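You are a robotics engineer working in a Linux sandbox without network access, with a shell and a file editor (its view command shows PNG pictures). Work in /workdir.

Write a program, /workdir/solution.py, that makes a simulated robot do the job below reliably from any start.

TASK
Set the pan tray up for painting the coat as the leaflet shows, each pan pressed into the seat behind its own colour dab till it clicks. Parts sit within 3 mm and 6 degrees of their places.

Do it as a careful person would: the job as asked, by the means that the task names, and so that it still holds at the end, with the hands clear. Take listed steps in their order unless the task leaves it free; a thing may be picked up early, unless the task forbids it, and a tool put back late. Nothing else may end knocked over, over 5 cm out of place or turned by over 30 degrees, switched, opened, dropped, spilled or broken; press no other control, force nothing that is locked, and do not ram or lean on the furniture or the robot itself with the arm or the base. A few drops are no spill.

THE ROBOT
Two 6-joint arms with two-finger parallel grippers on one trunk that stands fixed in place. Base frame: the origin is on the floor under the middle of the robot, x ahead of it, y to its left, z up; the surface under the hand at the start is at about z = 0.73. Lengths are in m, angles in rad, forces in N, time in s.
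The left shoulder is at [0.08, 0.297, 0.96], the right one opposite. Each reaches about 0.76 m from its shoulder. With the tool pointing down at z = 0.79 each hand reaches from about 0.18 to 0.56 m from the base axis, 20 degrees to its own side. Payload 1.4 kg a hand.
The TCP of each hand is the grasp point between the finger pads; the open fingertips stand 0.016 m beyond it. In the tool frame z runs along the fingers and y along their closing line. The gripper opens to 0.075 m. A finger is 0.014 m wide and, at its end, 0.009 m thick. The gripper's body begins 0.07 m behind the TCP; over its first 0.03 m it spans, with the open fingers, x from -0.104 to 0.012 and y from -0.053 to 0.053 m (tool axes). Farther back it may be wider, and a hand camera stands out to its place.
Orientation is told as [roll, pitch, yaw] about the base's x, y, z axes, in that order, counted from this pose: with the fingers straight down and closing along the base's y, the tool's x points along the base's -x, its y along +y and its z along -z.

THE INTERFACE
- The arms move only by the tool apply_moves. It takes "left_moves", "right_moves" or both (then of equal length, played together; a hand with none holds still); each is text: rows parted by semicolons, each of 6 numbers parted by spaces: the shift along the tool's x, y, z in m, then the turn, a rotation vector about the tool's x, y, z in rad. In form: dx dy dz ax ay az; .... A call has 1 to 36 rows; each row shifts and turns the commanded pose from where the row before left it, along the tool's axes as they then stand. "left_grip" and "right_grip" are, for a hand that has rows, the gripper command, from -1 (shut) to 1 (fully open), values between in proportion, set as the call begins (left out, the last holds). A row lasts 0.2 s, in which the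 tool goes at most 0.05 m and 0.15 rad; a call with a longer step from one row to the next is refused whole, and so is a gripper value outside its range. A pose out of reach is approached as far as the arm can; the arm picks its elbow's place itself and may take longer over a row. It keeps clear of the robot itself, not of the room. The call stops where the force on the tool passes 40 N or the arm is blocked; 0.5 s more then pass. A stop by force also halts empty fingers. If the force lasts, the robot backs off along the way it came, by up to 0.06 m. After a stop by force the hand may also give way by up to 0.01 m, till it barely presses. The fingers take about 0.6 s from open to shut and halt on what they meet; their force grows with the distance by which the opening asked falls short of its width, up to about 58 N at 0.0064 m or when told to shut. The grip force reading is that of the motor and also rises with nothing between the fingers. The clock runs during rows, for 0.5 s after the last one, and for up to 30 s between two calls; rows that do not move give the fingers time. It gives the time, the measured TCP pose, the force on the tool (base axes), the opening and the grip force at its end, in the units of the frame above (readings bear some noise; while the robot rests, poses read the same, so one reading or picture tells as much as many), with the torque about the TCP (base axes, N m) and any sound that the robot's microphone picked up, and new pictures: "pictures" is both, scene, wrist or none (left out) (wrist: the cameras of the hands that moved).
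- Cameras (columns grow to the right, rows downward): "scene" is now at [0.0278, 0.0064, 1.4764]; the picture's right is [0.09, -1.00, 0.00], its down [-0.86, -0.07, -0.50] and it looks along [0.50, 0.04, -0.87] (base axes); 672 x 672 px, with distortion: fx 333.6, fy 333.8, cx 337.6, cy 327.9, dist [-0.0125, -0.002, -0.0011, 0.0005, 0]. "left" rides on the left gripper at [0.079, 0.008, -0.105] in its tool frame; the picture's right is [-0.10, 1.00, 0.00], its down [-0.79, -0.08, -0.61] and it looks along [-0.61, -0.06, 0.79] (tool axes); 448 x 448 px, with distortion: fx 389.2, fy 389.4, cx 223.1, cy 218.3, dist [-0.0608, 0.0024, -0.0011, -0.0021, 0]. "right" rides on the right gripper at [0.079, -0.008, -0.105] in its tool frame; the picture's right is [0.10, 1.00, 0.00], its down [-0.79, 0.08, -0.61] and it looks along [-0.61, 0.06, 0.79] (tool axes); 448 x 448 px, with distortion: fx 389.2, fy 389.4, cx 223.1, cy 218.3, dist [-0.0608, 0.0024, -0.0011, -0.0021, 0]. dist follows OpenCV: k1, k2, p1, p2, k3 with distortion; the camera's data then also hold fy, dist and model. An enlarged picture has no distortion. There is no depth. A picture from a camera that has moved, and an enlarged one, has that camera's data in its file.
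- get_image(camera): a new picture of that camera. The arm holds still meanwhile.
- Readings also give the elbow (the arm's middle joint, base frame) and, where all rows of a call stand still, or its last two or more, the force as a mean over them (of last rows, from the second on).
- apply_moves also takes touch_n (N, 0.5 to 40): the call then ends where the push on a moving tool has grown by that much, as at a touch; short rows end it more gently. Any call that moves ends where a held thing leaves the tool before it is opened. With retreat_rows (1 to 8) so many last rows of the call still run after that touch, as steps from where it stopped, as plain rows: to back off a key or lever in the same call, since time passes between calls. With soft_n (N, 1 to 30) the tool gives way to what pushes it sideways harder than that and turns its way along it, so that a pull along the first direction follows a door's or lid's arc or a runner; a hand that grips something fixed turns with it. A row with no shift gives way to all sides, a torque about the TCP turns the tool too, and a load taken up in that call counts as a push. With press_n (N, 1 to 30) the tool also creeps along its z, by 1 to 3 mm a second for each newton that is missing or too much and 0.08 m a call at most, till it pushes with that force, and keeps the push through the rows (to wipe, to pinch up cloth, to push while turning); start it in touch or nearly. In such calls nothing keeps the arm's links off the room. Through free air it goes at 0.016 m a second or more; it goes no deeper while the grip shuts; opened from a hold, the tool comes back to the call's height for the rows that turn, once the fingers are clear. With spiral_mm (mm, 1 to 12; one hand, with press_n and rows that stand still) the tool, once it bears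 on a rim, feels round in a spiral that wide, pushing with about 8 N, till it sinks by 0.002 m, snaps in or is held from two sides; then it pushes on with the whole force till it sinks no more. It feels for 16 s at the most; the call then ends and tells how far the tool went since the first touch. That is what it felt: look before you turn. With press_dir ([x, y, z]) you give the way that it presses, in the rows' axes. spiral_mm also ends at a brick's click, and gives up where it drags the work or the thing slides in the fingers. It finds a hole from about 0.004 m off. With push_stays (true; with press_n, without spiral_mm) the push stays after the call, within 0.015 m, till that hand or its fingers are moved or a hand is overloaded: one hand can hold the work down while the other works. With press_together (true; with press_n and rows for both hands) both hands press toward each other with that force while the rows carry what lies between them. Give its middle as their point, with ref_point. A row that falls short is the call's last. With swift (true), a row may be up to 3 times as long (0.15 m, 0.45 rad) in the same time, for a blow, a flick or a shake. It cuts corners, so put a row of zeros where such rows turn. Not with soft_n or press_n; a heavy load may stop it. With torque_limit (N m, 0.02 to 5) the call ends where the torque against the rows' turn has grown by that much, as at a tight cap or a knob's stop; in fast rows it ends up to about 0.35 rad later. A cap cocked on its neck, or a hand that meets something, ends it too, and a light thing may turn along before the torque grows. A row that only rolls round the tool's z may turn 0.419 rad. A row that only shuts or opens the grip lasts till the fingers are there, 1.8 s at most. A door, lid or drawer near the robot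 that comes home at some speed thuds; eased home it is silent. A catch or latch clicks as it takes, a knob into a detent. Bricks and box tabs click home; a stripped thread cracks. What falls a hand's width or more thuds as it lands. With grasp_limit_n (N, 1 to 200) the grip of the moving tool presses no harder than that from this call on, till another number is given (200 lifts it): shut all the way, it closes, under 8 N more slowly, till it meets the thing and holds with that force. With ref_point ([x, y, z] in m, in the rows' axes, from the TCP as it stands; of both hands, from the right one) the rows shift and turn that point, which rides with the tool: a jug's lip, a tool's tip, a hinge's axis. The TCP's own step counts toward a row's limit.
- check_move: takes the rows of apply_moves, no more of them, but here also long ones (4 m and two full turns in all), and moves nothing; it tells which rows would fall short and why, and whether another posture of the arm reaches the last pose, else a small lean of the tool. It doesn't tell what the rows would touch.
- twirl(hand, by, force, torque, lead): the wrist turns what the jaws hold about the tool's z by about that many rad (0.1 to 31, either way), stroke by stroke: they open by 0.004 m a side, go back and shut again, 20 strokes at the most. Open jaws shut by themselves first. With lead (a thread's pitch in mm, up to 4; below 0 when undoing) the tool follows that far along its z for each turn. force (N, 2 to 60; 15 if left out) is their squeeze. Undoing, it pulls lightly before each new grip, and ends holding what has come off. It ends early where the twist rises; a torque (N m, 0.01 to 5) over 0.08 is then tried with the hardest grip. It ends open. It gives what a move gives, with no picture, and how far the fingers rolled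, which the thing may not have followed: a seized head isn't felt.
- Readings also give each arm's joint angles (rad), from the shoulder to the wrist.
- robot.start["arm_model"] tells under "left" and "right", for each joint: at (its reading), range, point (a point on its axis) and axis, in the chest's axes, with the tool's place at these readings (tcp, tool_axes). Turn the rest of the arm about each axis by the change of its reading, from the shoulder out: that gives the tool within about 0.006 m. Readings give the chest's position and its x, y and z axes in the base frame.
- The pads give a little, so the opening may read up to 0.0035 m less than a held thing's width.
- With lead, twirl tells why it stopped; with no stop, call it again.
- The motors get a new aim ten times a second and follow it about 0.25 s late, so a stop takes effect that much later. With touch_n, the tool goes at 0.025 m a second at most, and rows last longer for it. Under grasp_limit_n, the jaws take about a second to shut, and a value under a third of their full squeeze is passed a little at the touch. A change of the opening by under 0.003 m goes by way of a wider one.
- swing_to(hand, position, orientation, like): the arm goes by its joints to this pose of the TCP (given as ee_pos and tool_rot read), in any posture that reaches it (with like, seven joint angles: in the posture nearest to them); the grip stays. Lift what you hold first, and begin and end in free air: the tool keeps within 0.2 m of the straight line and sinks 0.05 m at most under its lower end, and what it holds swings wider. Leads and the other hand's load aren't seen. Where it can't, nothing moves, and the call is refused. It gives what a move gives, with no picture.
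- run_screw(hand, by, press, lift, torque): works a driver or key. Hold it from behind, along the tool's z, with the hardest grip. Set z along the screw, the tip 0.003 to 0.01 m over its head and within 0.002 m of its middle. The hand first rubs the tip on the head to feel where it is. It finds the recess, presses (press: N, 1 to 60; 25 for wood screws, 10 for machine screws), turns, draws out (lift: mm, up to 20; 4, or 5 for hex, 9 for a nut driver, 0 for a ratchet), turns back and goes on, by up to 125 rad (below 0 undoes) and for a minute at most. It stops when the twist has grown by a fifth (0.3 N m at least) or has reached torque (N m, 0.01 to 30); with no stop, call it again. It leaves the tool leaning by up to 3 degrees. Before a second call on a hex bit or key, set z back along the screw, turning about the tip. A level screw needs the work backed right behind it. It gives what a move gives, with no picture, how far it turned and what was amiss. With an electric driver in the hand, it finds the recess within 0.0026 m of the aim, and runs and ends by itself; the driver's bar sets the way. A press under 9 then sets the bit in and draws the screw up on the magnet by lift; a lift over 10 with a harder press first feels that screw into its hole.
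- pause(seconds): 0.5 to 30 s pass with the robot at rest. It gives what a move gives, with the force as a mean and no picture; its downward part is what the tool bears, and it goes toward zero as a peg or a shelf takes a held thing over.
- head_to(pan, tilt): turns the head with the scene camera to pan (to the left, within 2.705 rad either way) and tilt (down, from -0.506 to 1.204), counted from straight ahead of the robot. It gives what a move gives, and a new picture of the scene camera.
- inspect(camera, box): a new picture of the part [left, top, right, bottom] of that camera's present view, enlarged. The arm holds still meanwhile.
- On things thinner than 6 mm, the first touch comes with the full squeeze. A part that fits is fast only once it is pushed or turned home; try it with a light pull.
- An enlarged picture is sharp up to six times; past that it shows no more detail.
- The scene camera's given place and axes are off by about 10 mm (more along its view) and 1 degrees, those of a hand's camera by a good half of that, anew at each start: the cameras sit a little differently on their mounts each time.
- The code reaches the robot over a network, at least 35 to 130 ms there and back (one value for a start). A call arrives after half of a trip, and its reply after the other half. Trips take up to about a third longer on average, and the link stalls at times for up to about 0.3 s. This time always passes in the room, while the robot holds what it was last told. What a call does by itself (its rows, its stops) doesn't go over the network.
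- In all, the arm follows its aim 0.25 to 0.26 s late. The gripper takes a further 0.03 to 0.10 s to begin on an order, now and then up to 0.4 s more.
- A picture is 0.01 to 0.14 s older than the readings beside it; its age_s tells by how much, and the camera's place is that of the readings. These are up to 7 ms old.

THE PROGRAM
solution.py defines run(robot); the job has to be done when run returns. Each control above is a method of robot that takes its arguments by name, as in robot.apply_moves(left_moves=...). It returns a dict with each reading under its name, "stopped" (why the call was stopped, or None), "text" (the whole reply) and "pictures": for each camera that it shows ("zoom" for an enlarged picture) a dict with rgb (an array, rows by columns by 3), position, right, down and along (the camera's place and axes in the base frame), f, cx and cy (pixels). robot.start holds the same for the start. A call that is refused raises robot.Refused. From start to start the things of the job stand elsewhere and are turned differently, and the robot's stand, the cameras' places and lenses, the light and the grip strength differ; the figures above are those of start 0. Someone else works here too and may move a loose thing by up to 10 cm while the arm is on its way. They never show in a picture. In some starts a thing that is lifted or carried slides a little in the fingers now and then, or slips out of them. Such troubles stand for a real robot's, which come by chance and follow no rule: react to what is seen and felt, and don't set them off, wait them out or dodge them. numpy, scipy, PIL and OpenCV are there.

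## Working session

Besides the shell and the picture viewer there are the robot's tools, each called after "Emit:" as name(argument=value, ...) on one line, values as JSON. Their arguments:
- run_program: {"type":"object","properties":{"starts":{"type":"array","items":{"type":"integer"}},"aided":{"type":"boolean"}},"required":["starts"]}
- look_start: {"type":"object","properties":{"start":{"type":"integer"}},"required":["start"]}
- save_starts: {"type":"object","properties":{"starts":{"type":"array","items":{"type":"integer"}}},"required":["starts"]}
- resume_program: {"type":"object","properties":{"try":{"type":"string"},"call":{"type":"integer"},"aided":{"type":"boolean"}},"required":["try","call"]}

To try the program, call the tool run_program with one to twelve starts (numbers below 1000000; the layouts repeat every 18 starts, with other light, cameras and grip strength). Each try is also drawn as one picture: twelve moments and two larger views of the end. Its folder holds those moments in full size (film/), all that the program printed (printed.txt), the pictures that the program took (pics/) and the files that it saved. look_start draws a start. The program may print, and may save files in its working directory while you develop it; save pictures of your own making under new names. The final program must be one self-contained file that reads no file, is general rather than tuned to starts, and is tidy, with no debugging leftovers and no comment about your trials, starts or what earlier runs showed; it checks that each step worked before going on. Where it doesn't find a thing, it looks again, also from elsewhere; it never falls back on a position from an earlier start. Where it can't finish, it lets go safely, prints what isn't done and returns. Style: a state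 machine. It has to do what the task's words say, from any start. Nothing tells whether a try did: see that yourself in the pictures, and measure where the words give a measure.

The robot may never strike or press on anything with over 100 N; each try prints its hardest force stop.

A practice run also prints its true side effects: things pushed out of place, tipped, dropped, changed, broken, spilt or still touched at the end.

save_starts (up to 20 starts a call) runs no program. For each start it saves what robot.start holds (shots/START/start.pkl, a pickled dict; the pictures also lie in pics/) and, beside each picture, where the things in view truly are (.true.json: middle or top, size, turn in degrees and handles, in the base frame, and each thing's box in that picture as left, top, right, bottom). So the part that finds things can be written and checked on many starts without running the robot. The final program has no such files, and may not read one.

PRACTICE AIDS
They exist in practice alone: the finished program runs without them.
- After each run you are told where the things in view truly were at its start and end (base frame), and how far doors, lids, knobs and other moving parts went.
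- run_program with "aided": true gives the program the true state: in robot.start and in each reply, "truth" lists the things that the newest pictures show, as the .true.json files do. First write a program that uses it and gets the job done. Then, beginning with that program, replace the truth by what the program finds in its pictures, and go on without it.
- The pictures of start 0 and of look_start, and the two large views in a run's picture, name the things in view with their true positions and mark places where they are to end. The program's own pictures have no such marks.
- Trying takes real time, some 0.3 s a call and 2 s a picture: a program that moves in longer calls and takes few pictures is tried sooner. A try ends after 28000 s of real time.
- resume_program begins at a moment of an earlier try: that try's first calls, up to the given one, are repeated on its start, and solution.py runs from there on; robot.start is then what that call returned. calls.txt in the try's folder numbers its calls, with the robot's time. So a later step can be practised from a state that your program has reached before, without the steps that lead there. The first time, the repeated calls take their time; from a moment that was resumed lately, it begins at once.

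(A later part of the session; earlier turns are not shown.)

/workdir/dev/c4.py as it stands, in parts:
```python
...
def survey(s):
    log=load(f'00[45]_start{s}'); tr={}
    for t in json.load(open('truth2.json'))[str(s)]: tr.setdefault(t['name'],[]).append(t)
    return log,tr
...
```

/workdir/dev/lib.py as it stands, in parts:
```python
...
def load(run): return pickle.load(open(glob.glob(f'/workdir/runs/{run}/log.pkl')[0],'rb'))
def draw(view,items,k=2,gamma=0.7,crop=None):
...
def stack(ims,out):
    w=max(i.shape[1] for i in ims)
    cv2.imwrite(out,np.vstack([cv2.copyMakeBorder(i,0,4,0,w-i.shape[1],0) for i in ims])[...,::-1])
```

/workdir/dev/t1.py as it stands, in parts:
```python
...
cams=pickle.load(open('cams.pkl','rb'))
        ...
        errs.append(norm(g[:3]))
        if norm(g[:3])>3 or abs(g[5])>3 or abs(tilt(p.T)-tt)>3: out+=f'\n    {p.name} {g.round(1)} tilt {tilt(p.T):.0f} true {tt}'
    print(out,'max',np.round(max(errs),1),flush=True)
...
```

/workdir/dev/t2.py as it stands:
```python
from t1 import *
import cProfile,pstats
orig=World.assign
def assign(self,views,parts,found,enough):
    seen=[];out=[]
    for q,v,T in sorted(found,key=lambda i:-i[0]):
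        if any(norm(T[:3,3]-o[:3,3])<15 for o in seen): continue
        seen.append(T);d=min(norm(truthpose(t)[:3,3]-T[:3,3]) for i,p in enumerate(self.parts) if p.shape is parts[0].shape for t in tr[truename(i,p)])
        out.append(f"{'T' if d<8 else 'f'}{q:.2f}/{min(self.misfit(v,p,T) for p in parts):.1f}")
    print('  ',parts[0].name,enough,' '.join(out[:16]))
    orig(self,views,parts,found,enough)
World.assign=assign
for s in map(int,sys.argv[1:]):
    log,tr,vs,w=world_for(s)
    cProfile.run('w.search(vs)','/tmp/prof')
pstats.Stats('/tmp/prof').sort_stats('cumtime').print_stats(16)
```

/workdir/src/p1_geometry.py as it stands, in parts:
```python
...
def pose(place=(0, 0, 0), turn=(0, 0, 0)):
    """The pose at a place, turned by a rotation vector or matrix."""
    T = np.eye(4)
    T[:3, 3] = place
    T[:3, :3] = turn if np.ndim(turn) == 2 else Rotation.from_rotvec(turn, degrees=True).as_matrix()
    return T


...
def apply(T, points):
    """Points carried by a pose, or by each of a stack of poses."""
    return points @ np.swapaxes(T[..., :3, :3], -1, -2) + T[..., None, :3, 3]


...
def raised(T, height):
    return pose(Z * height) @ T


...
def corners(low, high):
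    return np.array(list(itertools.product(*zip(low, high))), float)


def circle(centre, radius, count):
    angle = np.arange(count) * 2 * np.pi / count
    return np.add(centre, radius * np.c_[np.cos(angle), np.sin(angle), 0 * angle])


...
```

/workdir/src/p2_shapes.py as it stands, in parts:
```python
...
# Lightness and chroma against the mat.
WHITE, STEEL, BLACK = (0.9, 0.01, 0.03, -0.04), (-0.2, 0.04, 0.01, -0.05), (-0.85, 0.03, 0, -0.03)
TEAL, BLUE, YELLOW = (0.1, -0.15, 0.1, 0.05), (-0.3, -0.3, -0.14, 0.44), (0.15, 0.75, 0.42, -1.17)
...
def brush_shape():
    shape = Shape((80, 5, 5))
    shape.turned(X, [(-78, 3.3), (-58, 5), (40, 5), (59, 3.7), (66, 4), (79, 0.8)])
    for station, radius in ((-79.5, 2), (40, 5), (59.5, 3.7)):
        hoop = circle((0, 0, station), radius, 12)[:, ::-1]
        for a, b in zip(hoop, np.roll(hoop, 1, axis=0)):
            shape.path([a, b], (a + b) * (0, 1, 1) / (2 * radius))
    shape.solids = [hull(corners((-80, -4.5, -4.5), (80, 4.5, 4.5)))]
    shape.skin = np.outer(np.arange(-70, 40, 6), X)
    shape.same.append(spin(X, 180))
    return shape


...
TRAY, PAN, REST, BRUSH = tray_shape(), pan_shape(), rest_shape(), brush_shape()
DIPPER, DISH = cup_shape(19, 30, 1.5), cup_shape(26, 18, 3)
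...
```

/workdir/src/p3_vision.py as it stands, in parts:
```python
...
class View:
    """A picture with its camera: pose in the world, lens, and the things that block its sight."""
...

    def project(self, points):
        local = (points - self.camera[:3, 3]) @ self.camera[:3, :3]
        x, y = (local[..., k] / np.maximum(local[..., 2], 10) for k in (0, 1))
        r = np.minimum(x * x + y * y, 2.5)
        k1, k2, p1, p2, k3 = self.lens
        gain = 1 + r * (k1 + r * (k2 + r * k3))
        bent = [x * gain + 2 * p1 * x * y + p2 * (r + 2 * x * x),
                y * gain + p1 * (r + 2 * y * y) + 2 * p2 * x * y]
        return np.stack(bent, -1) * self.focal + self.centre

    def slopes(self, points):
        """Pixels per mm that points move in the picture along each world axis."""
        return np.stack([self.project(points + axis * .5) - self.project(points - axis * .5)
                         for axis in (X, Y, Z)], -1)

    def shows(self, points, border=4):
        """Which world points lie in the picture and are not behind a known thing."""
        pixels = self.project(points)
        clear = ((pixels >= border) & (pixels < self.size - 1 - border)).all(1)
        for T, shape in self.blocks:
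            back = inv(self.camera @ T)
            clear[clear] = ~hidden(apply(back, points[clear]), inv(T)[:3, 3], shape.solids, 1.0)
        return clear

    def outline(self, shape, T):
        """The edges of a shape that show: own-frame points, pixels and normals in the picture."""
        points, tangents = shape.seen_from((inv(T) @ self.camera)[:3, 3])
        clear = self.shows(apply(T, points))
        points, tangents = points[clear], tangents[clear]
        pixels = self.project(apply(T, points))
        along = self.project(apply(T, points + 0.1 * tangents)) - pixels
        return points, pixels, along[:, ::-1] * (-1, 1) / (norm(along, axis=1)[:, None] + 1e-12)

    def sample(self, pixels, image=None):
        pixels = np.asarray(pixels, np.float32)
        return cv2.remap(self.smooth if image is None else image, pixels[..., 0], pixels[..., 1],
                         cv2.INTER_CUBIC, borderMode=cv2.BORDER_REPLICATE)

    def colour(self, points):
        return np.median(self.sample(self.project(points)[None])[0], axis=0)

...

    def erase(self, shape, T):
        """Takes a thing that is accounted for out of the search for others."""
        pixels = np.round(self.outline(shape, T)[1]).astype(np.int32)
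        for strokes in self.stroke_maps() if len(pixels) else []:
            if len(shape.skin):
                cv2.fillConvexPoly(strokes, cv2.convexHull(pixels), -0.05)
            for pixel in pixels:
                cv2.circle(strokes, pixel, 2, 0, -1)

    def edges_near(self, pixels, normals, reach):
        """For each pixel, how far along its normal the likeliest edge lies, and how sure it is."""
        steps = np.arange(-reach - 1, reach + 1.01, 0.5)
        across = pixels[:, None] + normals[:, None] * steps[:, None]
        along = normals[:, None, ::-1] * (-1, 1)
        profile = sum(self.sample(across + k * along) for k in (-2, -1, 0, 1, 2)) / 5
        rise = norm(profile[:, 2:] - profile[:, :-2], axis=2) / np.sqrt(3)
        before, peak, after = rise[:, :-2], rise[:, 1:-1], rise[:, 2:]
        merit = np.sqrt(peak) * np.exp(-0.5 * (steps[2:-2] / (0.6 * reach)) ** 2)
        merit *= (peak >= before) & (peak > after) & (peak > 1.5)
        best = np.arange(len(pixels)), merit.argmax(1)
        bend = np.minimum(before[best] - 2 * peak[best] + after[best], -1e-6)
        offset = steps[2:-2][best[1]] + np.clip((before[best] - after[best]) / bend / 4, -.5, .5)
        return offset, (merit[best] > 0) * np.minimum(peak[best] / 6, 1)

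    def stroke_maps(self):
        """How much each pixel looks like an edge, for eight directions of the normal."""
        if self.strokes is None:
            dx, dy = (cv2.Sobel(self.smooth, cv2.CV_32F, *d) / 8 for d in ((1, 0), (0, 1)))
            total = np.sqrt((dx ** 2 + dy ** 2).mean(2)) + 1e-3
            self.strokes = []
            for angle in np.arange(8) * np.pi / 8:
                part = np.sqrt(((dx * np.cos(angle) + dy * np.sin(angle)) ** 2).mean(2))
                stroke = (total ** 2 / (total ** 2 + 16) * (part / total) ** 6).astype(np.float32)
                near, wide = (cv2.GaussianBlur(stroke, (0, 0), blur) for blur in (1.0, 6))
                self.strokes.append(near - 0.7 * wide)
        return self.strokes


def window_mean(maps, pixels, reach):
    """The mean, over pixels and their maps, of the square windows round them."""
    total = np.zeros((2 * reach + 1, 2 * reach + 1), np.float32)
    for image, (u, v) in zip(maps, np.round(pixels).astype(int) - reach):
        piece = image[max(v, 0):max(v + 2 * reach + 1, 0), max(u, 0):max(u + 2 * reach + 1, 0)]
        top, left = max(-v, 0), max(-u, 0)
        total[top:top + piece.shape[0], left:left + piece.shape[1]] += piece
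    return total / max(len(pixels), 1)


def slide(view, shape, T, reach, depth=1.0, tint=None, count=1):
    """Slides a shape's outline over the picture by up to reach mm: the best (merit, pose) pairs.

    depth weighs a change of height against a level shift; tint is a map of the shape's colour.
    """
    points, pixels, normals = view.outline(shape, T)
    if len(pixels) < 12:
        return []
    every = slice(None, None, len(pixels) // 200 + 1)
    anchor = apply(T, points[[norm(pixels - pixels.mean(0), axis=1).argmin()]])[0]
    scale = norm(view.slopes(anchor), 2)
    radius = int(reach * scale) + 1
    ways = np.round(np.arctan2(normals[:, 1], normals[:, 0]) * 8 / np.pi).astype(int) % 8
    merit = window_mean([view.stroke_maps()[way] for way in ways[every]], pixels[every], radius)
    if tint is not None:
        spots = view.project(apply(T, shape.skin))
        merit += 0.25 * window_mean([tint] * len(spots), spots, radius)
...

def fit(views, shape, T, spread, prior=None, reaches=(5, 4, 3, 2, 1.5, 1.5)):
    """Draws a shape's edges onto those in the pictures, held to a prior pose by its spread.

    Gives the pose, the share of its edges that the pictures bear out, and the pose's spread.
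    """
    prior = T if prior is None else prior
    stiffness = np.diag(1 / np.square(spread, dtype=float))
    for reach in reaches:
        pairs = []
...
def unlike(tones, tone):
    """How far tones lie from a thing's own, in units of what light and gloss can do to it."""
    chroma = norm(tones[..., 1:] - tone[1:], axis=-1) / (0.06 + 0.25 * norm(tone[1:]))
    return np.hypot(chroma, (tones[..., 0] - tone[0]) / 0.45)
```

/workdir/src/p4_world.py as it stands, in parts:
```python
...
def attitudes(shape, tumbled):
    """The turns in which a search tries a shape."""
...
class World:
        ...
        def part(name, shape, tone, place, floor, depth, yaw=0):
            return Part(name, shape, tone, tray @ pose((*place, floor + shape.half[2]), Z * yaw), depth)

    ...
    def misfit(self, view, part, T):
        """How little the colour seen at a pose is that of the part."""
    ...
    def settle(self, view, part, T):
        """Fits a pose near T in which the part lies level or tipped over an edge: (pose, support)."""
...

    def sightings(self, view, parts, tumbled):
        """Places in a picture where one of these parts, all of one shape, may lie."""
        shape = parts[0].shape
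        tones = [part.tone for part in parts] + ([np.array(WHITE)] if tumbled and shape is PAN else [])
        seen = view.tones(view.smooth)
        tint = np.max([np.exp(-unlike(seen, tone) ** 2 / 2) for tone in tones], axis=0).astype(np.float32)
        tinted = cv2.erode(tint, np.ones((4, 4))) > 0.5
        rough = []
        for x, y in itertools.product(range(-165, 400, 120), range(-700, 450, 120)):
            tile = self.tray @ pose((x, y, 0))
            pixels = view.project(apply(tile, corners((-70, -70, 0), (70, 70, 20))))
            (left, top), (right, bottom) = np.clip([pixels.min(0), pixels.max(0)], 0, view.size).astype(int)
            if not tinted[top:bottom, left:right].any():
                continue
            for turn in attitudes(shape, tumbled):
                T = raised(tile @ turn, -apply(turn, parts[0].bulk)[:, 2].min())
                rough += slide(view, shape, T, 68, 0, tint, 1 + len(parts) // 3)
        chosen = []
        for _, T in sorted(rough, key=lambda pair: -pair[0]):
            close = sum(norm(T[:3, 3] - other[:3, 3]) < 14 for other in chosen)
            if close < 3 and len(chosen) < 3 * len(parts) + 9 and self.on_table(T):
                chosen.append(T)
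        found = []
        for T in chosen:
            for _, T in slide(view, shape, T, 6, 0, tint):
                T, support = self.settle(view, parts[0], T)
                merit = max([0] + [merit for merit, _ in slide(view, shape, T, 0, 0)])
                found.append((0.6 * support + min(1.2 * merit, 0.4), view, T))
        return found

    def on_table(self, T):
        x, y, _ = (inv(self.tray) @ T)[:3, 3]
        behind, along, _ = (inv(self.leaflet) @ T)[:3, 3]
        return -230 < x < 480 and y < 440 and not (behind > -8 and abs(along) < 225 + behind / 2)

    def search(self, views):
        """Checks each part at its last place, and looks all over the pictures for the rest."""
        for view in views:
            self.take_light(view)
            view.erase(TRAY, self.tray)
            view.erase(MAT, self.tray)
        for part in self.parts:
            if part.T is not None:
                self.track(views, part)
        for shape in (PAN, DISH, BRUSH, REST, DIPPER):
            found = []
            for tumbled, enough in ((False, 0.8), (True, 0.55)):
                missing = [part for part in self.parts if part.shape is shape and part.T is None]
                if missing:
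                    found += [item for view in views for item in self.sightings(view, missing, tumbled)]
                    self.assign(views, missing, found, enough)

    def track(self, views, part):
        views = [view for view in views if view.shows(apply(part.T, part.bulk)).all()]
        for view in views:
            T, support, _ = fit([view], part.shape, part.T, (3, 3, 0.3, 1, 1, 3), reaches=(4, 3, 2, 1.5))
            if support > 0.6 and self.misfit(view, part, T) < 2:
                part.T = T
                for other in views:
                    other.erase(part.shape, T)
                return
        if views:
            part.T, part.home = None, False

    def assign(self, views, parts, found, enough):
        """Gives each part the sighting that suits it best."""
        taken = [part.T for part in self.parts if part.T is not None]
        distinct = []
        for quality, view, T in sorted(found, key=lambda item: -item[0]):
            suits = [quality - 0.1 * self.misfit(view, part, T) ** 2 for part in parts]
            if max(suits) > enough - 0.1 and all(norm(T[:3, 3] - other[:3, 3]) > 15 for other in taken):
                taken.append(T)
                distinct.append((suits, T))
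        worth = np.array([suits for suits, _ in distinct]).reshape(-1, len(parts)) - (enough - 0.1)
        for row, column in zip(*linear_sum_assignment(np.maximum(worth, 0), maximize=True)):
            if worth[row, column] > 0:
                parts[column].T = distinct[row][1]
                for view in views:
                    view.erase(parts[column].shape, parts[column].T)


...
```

```bash
cd /workdir/src; python3 - <<'E'
s=open('p3_vision.py').read()
a=s.index("    def project(");b=s.index("    def shows(")
s=s[:a]+'''    def project(self, points):
        local = (points - self.camera[:3, 3]) @ self.camera[:3, :3]
        flat = local[..., :2] / np.maximum(local[..., 2:], 10)
        if self.lens.any():
            k1, k2, p1, p2, k3 = self.lens
            r = np.minimum((flat * flat).sum(-1, keepdims=True), 2.5)
            flat = flat * (1 + r * (k1 + r * (k2 + r * k3)) + 2 * flat @ [[p2], [p1]]) + r * (p2, p1)
        return flat * self.focal + self.centre

    def slopes(self, points):
        """Pixels per mm that points move in the picture along each world axis."""
        axes = self.camera[:3, :3].T
        local = ((points - self.camera[:3, 3]) @ axes.T)[..., None]
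        depth = np.maximum(local[..., 2:, :], 10)
        return self.focal[:, None] * (axes[:2] - local[..., :2, :] / depth * axes[2]) / depth

'''+s[b:]
a=s.index("    def erase(");b=s.index("    def edges_near(")
s=s[:a]+'''    def erase(self, shape, T):
        """Takes a thing that is accounted for out of the search for others."""
        pixels = np.round(self.outline(shape, T)[1] / 2 - 0.25).astype(np.int32)
        for strokes in self.stroke_maps() if len(pixels) else []:
            if len(shape.skin):
                cv2.fillConvexPoly(strokes, cv2.convexHull(pixels), -0.05)
            for pixel in pixels:
                cv2.circle(strokes, pixel, 1, 0, -1)

'''+s[b:]
a=s.index("    def stroke_maps(");b=s.index("def fit(")
s=s[:a]+'''    def stroke_maps(self):
        """How much each spot looks like an edge, at half size, for eight directions of the normal."""
        if self.strokes is None:
            dx, dy = (cv2.Sobel(self.smooth, cv2.CV_32F, *d) / 8 for d in ((1, 0), (0, 1)))
            xx, xy, yy = (dx * dx).mean(2), (dx * dy).mean(2), (dy * dy).mean(2)
            total = xx + yy + 1e-3
            self.strokes = []
            for angle in np.arange(8) * np.pi / 8:
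                cos, sin = float(np.cos(angle)), float(np.sin(angle))
                share = (xx * cos ** 2 + 2 * xy * cos * sin + yy * sin ** 2) / total
                stroke = halved(total / (total + 16) * share * share * share)
                near, wide = (cv2.GaussianBlur(stroke, (0, 0), blur) for blur in (0.6, 4))
                self.strokes.append(near - 0.7 * wide)
        return self.strokes


def halved(image):
    return cv2.resize(image, None, fx=0.5, fy=0.5, interpolation=cv2.INTER_AREA)


def window_mean(maps, pixels, reach):
    """The mean, over pixels and their half-size maps, of the square windows round them."""
    total = np.zeros((2 * reach + 1, 2 * reach + 1), np.float32)
    for image, (u, v) in zip(maps, (np.round(pixels / 2 - 0.25).astype(int) - reach).tolist()):
        piece = image[max(v, 0):max(v + 2 * reach + 1, 0), max(u, 0):max(u + 2 * reach + 1, 0)]
        top, left = max(-v, 0), max(-u, 0)
        total[top:top + piece.shape[0], left:left + piece.shape[1]] += piece
    return total / max(len(pixels), 1)


def slide(view, shape, T, reach, depth=1.0, tint=None, count=1):
    """Slides a shape's outline over the picture by up to reach mm: the best (merit, pose) pairs.

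    depth weighs a change of height against a level shift; tint is a map of the shape's colour.
    """
    points, pixels, normals = view.outline(shape, T, whole=tint is not None)
    if len(pixels) < 12:
        return []
    every = slice(None, None, len(pixels) // (200 if tint is None else 70) + 1)
    middle = norm(pixels - pixels.mean(0), axis=1).argmin()
    anchor = apply(T, points[[middle]])[0]
    scale = norm(view.slopes(anchor)) / 2.8
    radius = int(reach * scale) + 1
    ways = np.round(np.arctan2(normals[:, 1], normals[:, 0]) * 8 / np.pi).astype(int) % 8
    merit = window_mean([view.stroke_maps()[way] for way in ways[every]], pixels[every], radius)
    if tint is not None:
        spots = view.project(apply(T, shape.skin))
        merit += 0.25 * window_mean([tint] * len(spots), spots, radius)
    found = []
    for _ in range(count):
        _, best, _, at = cv2.minMaxLoc(merit)
        cv2.circle(merit, at, int(8 * scale), -1, -1)
        point, target = anchor.copy(), pixels[middle] + 2 * (np.array(at) - radius)
        for _ in range(2):
            slopes = view.slopes(point)
            loose = (slopes * (1, 1, depth ** 2 + 1e-4)).T
            point += loose @ np.linalg.solve(slopes @ loose, target - view.project(point))
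        found.append((best, pose(point - anchor, np.eye(3)) @ T))
    return found


'''+s[b:]
s=s.replace('''    def outline(self, shape, T):''','''    def outline(self, shape, T, whole=False):''')
s=s.replace('''        clear = self.shows(apply(T, points))
        points, tangents = points[clear], tangents[clear]
''','''        if not whole:
            clear = self.shows(apply(T, points))
            points, tangents = points[clear], tangents[clear]
''')
s=s.replace('''    def sample(self''','''    def share(self, shape, T):
        """How much of a shape's outline the picture shows."""
        return self.shows(apply(T, self.outline(shape, T, whole=True)[0])).mean()

    def sample(self''')
open('p3_vision.py','w').write(s)
s=open('p4_world.py').read()
a=s.index("    def sightings(");b=s.index("    def on_table(")
s=s[:a]+'''    def sightings(self, view, parts, tumbled):
        """Places in a picture where one of these parts, all of one shape, may lie."""
        shape = parts[0].shape
        tones = [part.tone for part in parts] + ([np.array(WHITE)] if tumbled and shape is PAN else [])
        seen = view.tones(halved(view.smooth))
        tint = np.max([np.exp(-unlike(seen, tone) ** 2 / 2) for tone in tones], axis=0).astype(np.float32)
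        tinted = cv2.erode(tint, np.ones((2, 2))) > 0.5
        turns = [raised(turn, -apply(turn, parts[0].bulk)[:, 2].min()) for turn in attitudes(shape, tumbled)]
        rough = []
        for x, y in itertools.product(range(-150, 400, 150), range(-680, 400, 150)):
            tile = self.tray @ pose((x, y, 0))
            pixels = view.project(apply(tile, corners((-70, -70, 0), (70, 70, 20))))
            (left, top), (right, bottom) = np.clip([pixels.min(0), pixels.max(0)], 0, view.size).astype(int) // 2
            if tinted[top:bottom, left:right].any():
                for turn in turns:
                    rough += slide(view, shape, tile @ turn, 90, 0, tint, 1 + len(parts) // 2)
        chosen = []
        for _, T in sorted(rough, key=lambda pair: -pair[0]):
            close = sum(norm(T[:3, 3] - other[:3, 3]) < 14 for other in chosen)
            if close < 3 and self.on_table(T):
                chosen.append(T)
                if len(chosen) == 3 * len(parts) + 8:
                    break
        found = []
        for T in chosen:
            T, support = self.settle(view, parts[0], slide(view, shape, T, 6, 0, tint)[0][1])
            merit = slide(view, shape, T, 0, 0, tint)[0][0]
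            found.append(((0.6 * support + 0.7 * merit) * min(1, view.share(shape, T) + 0.2), view, T))
        return found

'''+s[b:]
open('p4_world.py','w').write(s)
s=open('p2_shapes.py').read()
s=s.replace("np.outer(np.arange(-70, 40, 6), X)","np.outer(np.arange(-76, 40, 6), X)")
open('p2_shapes.py','w').write(s)
E
cd ../dev; export OMP_NUM_THREADS=1;  python3 t2.py 12 0 | cut -c1-190
```

```text
   pan 1 of the back row 0.8 T1.10/0.2 T1.05/0.3 T1.03/0.5 T1.02/0.3 T1.02/0.4 T1.01/0.5 T0.99/1.7 T0.93/1.3 T0.93/1.3 T0.91/0.6 f0.70/0.7 f0.67/0.7 f0.67/0.5 f0.61/0.5 f0.60/0.2 f0.59/0.4
   pan 4 of the front row 0.55 T1.10/2.5 T1.05/4.9 T1.03/5.8 T1.02/6.1 T1.02/6.0 T1.01/7.3 T0.99/2.3 T0.93/3.3 T0.93/2.5 T0.91/3.1 f0.81/1.0 f0.71/1.7 f0.70/0.9 f0.70/3.0 f0.68/1.2 f0.67/3.0
   mixing dish 0.8 T0.85/0.4 f0.44/2.6
   blue brush 0.8 T1.03/0.3 f0.91/0.5 f0.87/0.3 f0.75/3.6 f0.71/3.6 f0.71/3.6 f0.70/3.6 f0.69/3.6 f0.63/0.3 f0.46/0.5
   blue brush 0.55 T1.03/9.7 f0.91/9.4 f0.87/9.7 f0.75/4.0 f0.71/4.1 f0.71/4.1 f0.70/4.1 f0.69/4.1 f0.63/0.3 f0.46/9.7
   brush rest 0.8 T0.84/0.8 f0.42/0.6 f0.42/2.5 f0.41/1.1 f0.41/0.9 f0.39/2.6 f0.37/1.2 f0.32/2.0 f0.32/1.4 f0.31/0.8 f0.29/0.9 f0.28/0.8 f0.27/0.9 f0.27/0.7 f0.26/1.0 f0.25/1.9
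   back dipper 0.8 T0.93/0.1 T0.88/0.4 f0.47/2.9 f0.43/0.6 f0.42/0.7 f0.40/0.6 f0.35/0.4 f0.32/1.1 f0.31/0.7 f0.27/0.5 f0.27/1.1 f0.23/1.0
   pan 1 of the back row 0.8 T1.05/0.2 T1.05/0.5 T1.05/0.2 T1.05/0.1 T1.04/0.8 T1.02/0.4 T1.02/0.0 T0.97/0.4 T0.94/0.9 T0.92/0.7 f0.71/0.7 f0.68/0.8 f0.64/0.6 f0.61/0.5 f0.60/1.2 f0.58/1.3
   mixing dish 0.8 T1.02/0.2 f0.48/2.9 f0.36/2.7 f0.35/2.8 f0.32/2.7
   blue brush 0.8 T0.95/0.1 f0.89/0.1 f0.84/0.1 f0.80/3.6 f0.80/3.6 f0.80/3.6 f0.60/0.7 f0.54/3.2
   blue brush 0.55 T0.95/10.3 f0.89/10.3 f0.84/10.4 f0.80/4.0 f0.80/4.0 f0.80/4.0 f0.60/0.7 f0.54/3.5
   brush rest 0.8 T0.76/1.7 f0.46/1.6 f0.43/3.6 f0.41/1.3 f0.41/0.6 f0.41/1.1 f0.40/1.1 f0.39/1.1 f0.36/0.7 f0.34/1.7 f0.30/1.8 f0.29/1.1 f0.28/1.0
   brush rest 0.55 T0.76/1.7 f0.56/0.7 f0.55/1.5 f0.55/1.2 f0.51/3.5 f0.50/1.7 f0.50/1.8 f0.48/1.8 f0.48/1.5 f0.44/1.7 f0.43/3.6 f0.42/1.3 f0.42/1.4 f0.41/1.3 f0.41/1.1 f0.40/1.1
   back dipper 0.8 T0.97/1.2 T0.77/0.4 f0.47/0.2 f0.36/0.7 f0.32/0.7 f0.30/0.7 f0.29/0.8 f0.29/0.8 f0.28/0.6 f0.24/1.0 f0.22/0.9
Mon Dec 21 08:42:48 2026    /tmp/prof

         5082284 function calls in 23.194 seconds

   Ordered by: cumulative time
   List reduced from 207 to 16 due to restriction <16>

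   ncalls  tottime  percall  cumtime  percall filename:lineno(function)
        1    0.000    0.000   23.194   23.194 {built-in method builtins.exec}
        1    0.000    0.000   23.194   23.194 <string>:1(<module>)
        1    0.004    0.004   23.194   23.194 /workdir/src/p4_world.py:170(search)
       14    0.082    0.006   22.269    1.591 /workdir/src/p4_world.py:135(sightings)
      187    0.063    0.000   10.742    0.057 /workdir/src/p4_world.py:116(settle)
     2759    0.910    0.000   10.400    0.004 /workdir/src/p3_vision.py:129(slide)
      506    0.583    0.001    8.706    0.017 /workdir/src/p3_vision.py:160(fit)
     4247    0.304    0.000    6.591    0.002 /workdir/src/p3_vision.py:48(outline)
     4247    1.237    0.000    5.061    0.001 /workdir/src/p1_geometry.py:139(seen_from)
     5518    2.637    0.000    3.101    0.001 /workdir/src/p3_vision.py:119(window_mean)
     1265    0.463    0.000    2.096    0.002 /workdir/src/p3_vision.py:84(edges_near)
     4247    0.969    0.000    1.885    0.000 /workdir/src/p1_geometry.py:75(hidden)
     3795    0.517    0.000    1.555    0.000 /workdir/src/p1_geometry.py:42(gap)
     3072    0.072    0.000    1.522    0.000 {built-in method builtins.sum}
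     1650    0.033    0.000    1.458    0.001 /workdir/src/p4_world.py:111(rise)
```

```bash
cd /workdir/src; python3 - <<'E'
s=open('p4_world.py').read()
s=s.replace('''        for shape in (PAN, DISH, BRUSH, REST, DIPPER):
            found = []
            for tumbled, enough in ((False, 0.8), (True, 0.55)):
                missing = [part for part in self.parts if part.shape is shape and part.T is None]
                if missing:
''','''        pans, dippers, others = self.parts[:10], self.parts[10:12], self.parts[12:]
        for group in [pans] + [[part] for part in others] + [dippers]:
            found = []
            for tumbled, enough in ((False, 0.72), (True, 0.52)):
                missing = [part for part in group if part.T is None]
                if missing:
''')
s=s.replace('''            suits = [quality - 0.1 * self.misfit(view, part, T) ** 2 for part in parts]
            if max(suits) > enough - 0.1 and''','''            suits = [quality - 0.03 * self.misfit(view, part, T) ** 2 for part in parts]
            if max(suits) > enough and''').replace("- (enough - 0.1)","- enough")
s=s.replace("self.misfit(view, part, T) < 2:","self.misfit(view, part, T) < 2.3:")
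open('p4_world.py','w').write(s)
s=open('p3_vision.py').read()
s=s.replace("(tones[..., 0] - tone[0]) / 0.45","(tones[..., 0] - tone[0]) / 0.5")
open('p3_vision.py','w').write(s)
s=open('p2_shapes.py').read()
s=s.replace("(-0.85, 0.03, 0, -0.03)","(-0.8, 0.03, 0, -0.03)")
open('p2_shapes.py','w').write(s)
E
cd ../dev; sed -i 's/norm(g\[:3\])>3 or abs(g\[5\])>3 or/norm(g[:3])>3 or abs(g[5])>5 or/' t1.py; export OMP_NUM_THREADS=1; (python3 t1.py 0 1 2 3 4 5 6 7 8 > /tmp/o1 2>&1 &  python3 t1.py 9 10 11 12 13 14 15 16 17 >/tmp/o2 2>&1; wait); cat /tmp/o1 /tmp/o2
```

```text
0 t 1.2 18.7 tray [  6.   2. -14.   0.  -0.   1.] leaf [221.   3.  -8.] [ 0. 26.  8.] max 2.5
1 t 1.5 15.3 tray [-2. 20.  1.  1. -0.  0.] leaf [221.  -7.  -8.] [ 0. 25. -3.] max 1.4
2 t 1.7 15.7 tray [16.  5.  1.  0. -1.  0.] leaf [211. -16.  -8.] [ 0. 26.  1.]
    pan 2 of the front row [ 0.1 -0.5 -0.  -0.  -0.   6.1] tilt 0 true 0
    yellow brush [ 3.8 -0.2 -8.  -0.   0.  -0. ] tilt 0 true 0 max 8.9
3 t 1.1 15.3 tray [-12.  -8. -11.  -0.  -0.   1.] leaf [212. -45.  -8.] [ 0. 26.  0.]
    blue brush [ 3.6 -0.9 -8.  -0.   0.  -0. ] tilt 0 true 0 max 8.8
4 t 1.4 20.4 tray [ 6.  3. 19. -0. -1. -0.] leaf [223. -55.  -8.] [-0. 26. -5.]
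    back dipper [-6.6  5.5  7.9 -0.  -0.  -0. ] tilt 0 true 0
    blue brush [ 4.  -1.3 -8.  -0.   0.  -0.1] tilt 0 true 0
    yellow brush [ 4.6 -1.1 -8.  -0.   0.   0. ] tilt 0 true 0 max 11.7
5 t 1.8 18.8 tray [ 14. -23.   3.  -1.  -1.  -1.] leaf [223. -37.  -8.] [ 1. 31.  5.]
    front dipper [ -1.1  -1.6   0.   -3.  -21.    0. ] tilt 21 true 27
    blue brush [ 3.8 -0.8 -8.  -0.   0.   0.1] tilt 0 true 0 max 8.9
6 t 1.7 21.7 tray [-6.  0. 12.  0. -1.  1.] leaf [212.  29.  -8.] [-0. 25. -9.]
    pan 1 of the front row [ 0.4 -1.  -0.   0.  -0.  -5. ] tilt 0 true 0
    yellow brush [ 3.9 -3.4 -8.  -0.   0.  -0.1] tilt 0 true 0 max 9.5
7 t 1.8 25.4 tray [-12.   0.  -5.   0.   0.  -0.] leaf [210. -46.  -8.] [ 0. 26.  8.]
    front dipper [-6.2  4.2  7.4 65.7 61.5  0. ] tilt 90 true 15
    brush rest [ 1.2 -2.9 -4.1  2.9  0.6 -4.8] tilt 3 true 11 max 10.6
8 t 2.0 29.3 tray [-2.  3. -3. -0. -0. -0.] leaf [222.  48.  -8.] [ 0. 26. 10.]
    front dipper [   0.7   -0.2   -0.  -177.9   27.3    0. ] tilt 180 true 0
    brush rest [  -0.9    0.4   -0.  -133.7  120.5   -0. ] tilt 180 true 0 max 2.7
9 t 1.2 14.3 tray [-5. 25. 11.  1. -0. -0.] leaf [212.  81.  -8.] [ 0. 26. -4.]
    front dipper [ 0.  -0.9 -0.  21.2 -0.2 -0. ] tilt 21 true 27 max 1.2
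10 t 1.3 16.8 tray [-8.  2.  1.  1.  0. -0.] leaf [223. -54.  -8.] [-0. 26. -1.] max 2.3
11 t 1.4 15.6 tray [-8.  3. -5.  0. -1. -0.] leaf [216.  -2.  -8.] [ 0. 26. -1.]
    back dipper [-4.2  0.1 -4.   0.   1.2 -0. ] tilt 1 true 16
    front dipper [-5.   1.2  4.   0.  -0.1  0. ] tilt 0 true 17
    blue brush [ 3.8 -0.9 -8.  -0.   0.  -0. ] tilt 0 true 0
    yellow brush [ 4.4 -0.9 -8.  -0.   0.  -0. ] tilt 0 true 0 max 9.2
12 t 1.1 13.9 tray [-10.  -3.  -1.  -0.   1.  -0.] leaf [221.  68.  -8.] [ -0.  26. -10.]
    mixing dish [-3.1  2.1  0.6 13.6 -0.2  0. ] tilt 14 true 13 max 3.8
13 t 1.5 17.4 tray [-18.  12.   7.   0.   0.  -0.] leaf [229. -16.  -8.] [ 0. 26. 10.]
    front dipper [ -0.7  -0.2   0.3  -0.8 -16.3   0. ] tilt 16 true 20 max 2.7
14 t 1.7 21.5 tray [-26.  56.  13.   0.   2.  -1.] leaf [197.  -5.  -8.] [-0. 26. -5.] max 1.5
15 t 1.5 21.0 tray [-7. 11. 11.  0. -0.  0.] leaf [213.  31.  -8.] [ 0. 25. -4.]
    blue brush [ 3.6 -0.7 -8.  -0.   0.   0.1] tilt 0 true 0
    yellow brush [ 4.6 -0.7 -8.  -0.   0.  -0. ] tilt 0 true 0 max 9.2
16 t 1.9 21.7 tray [-10.  -7.  -3.   0.  -0.  -0.] leaf [215. -80.  -8.] [ 0. 26.  6.] max 1.9
17 t 1.7 22.0 tray [ 2.  7. -1.  0. -0.  0.] leaf [226.  45.  -8.] [ -0.  26. -12.] max 2.5
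```

```bash
cd /workdir/dev; cat > t3.py <<'E'
from t1 import *
ims=[]
for s,i in ((4,10),(7,11),(7,13),(8,11),(8,13),(11,10),(11,11),(12,12),(5,11),(9,11)):
    log,tr=survey(s);v=View(log[4][2]['pictures']['zoom'],cams[s]);_,_,Ts=pickle.load(open(f'/tmp/world{s}.pkl','rb'))
    sh={10:DIPPER,11:DIPPER,12:DISH,13:REST}[i];c=(*v.project(Ts[i][:3,3]),40)
    ims.append(np.vstack([draw(v,[],4,crop=c),draw(v,[(sh,Ts[i])],4,crop=c)]))
stack([np.hstack(ims[:5]),np.hstack(ims[5:])],'/tmp/a.png')
E
python3 t3.py
```

```text
(no output)
```

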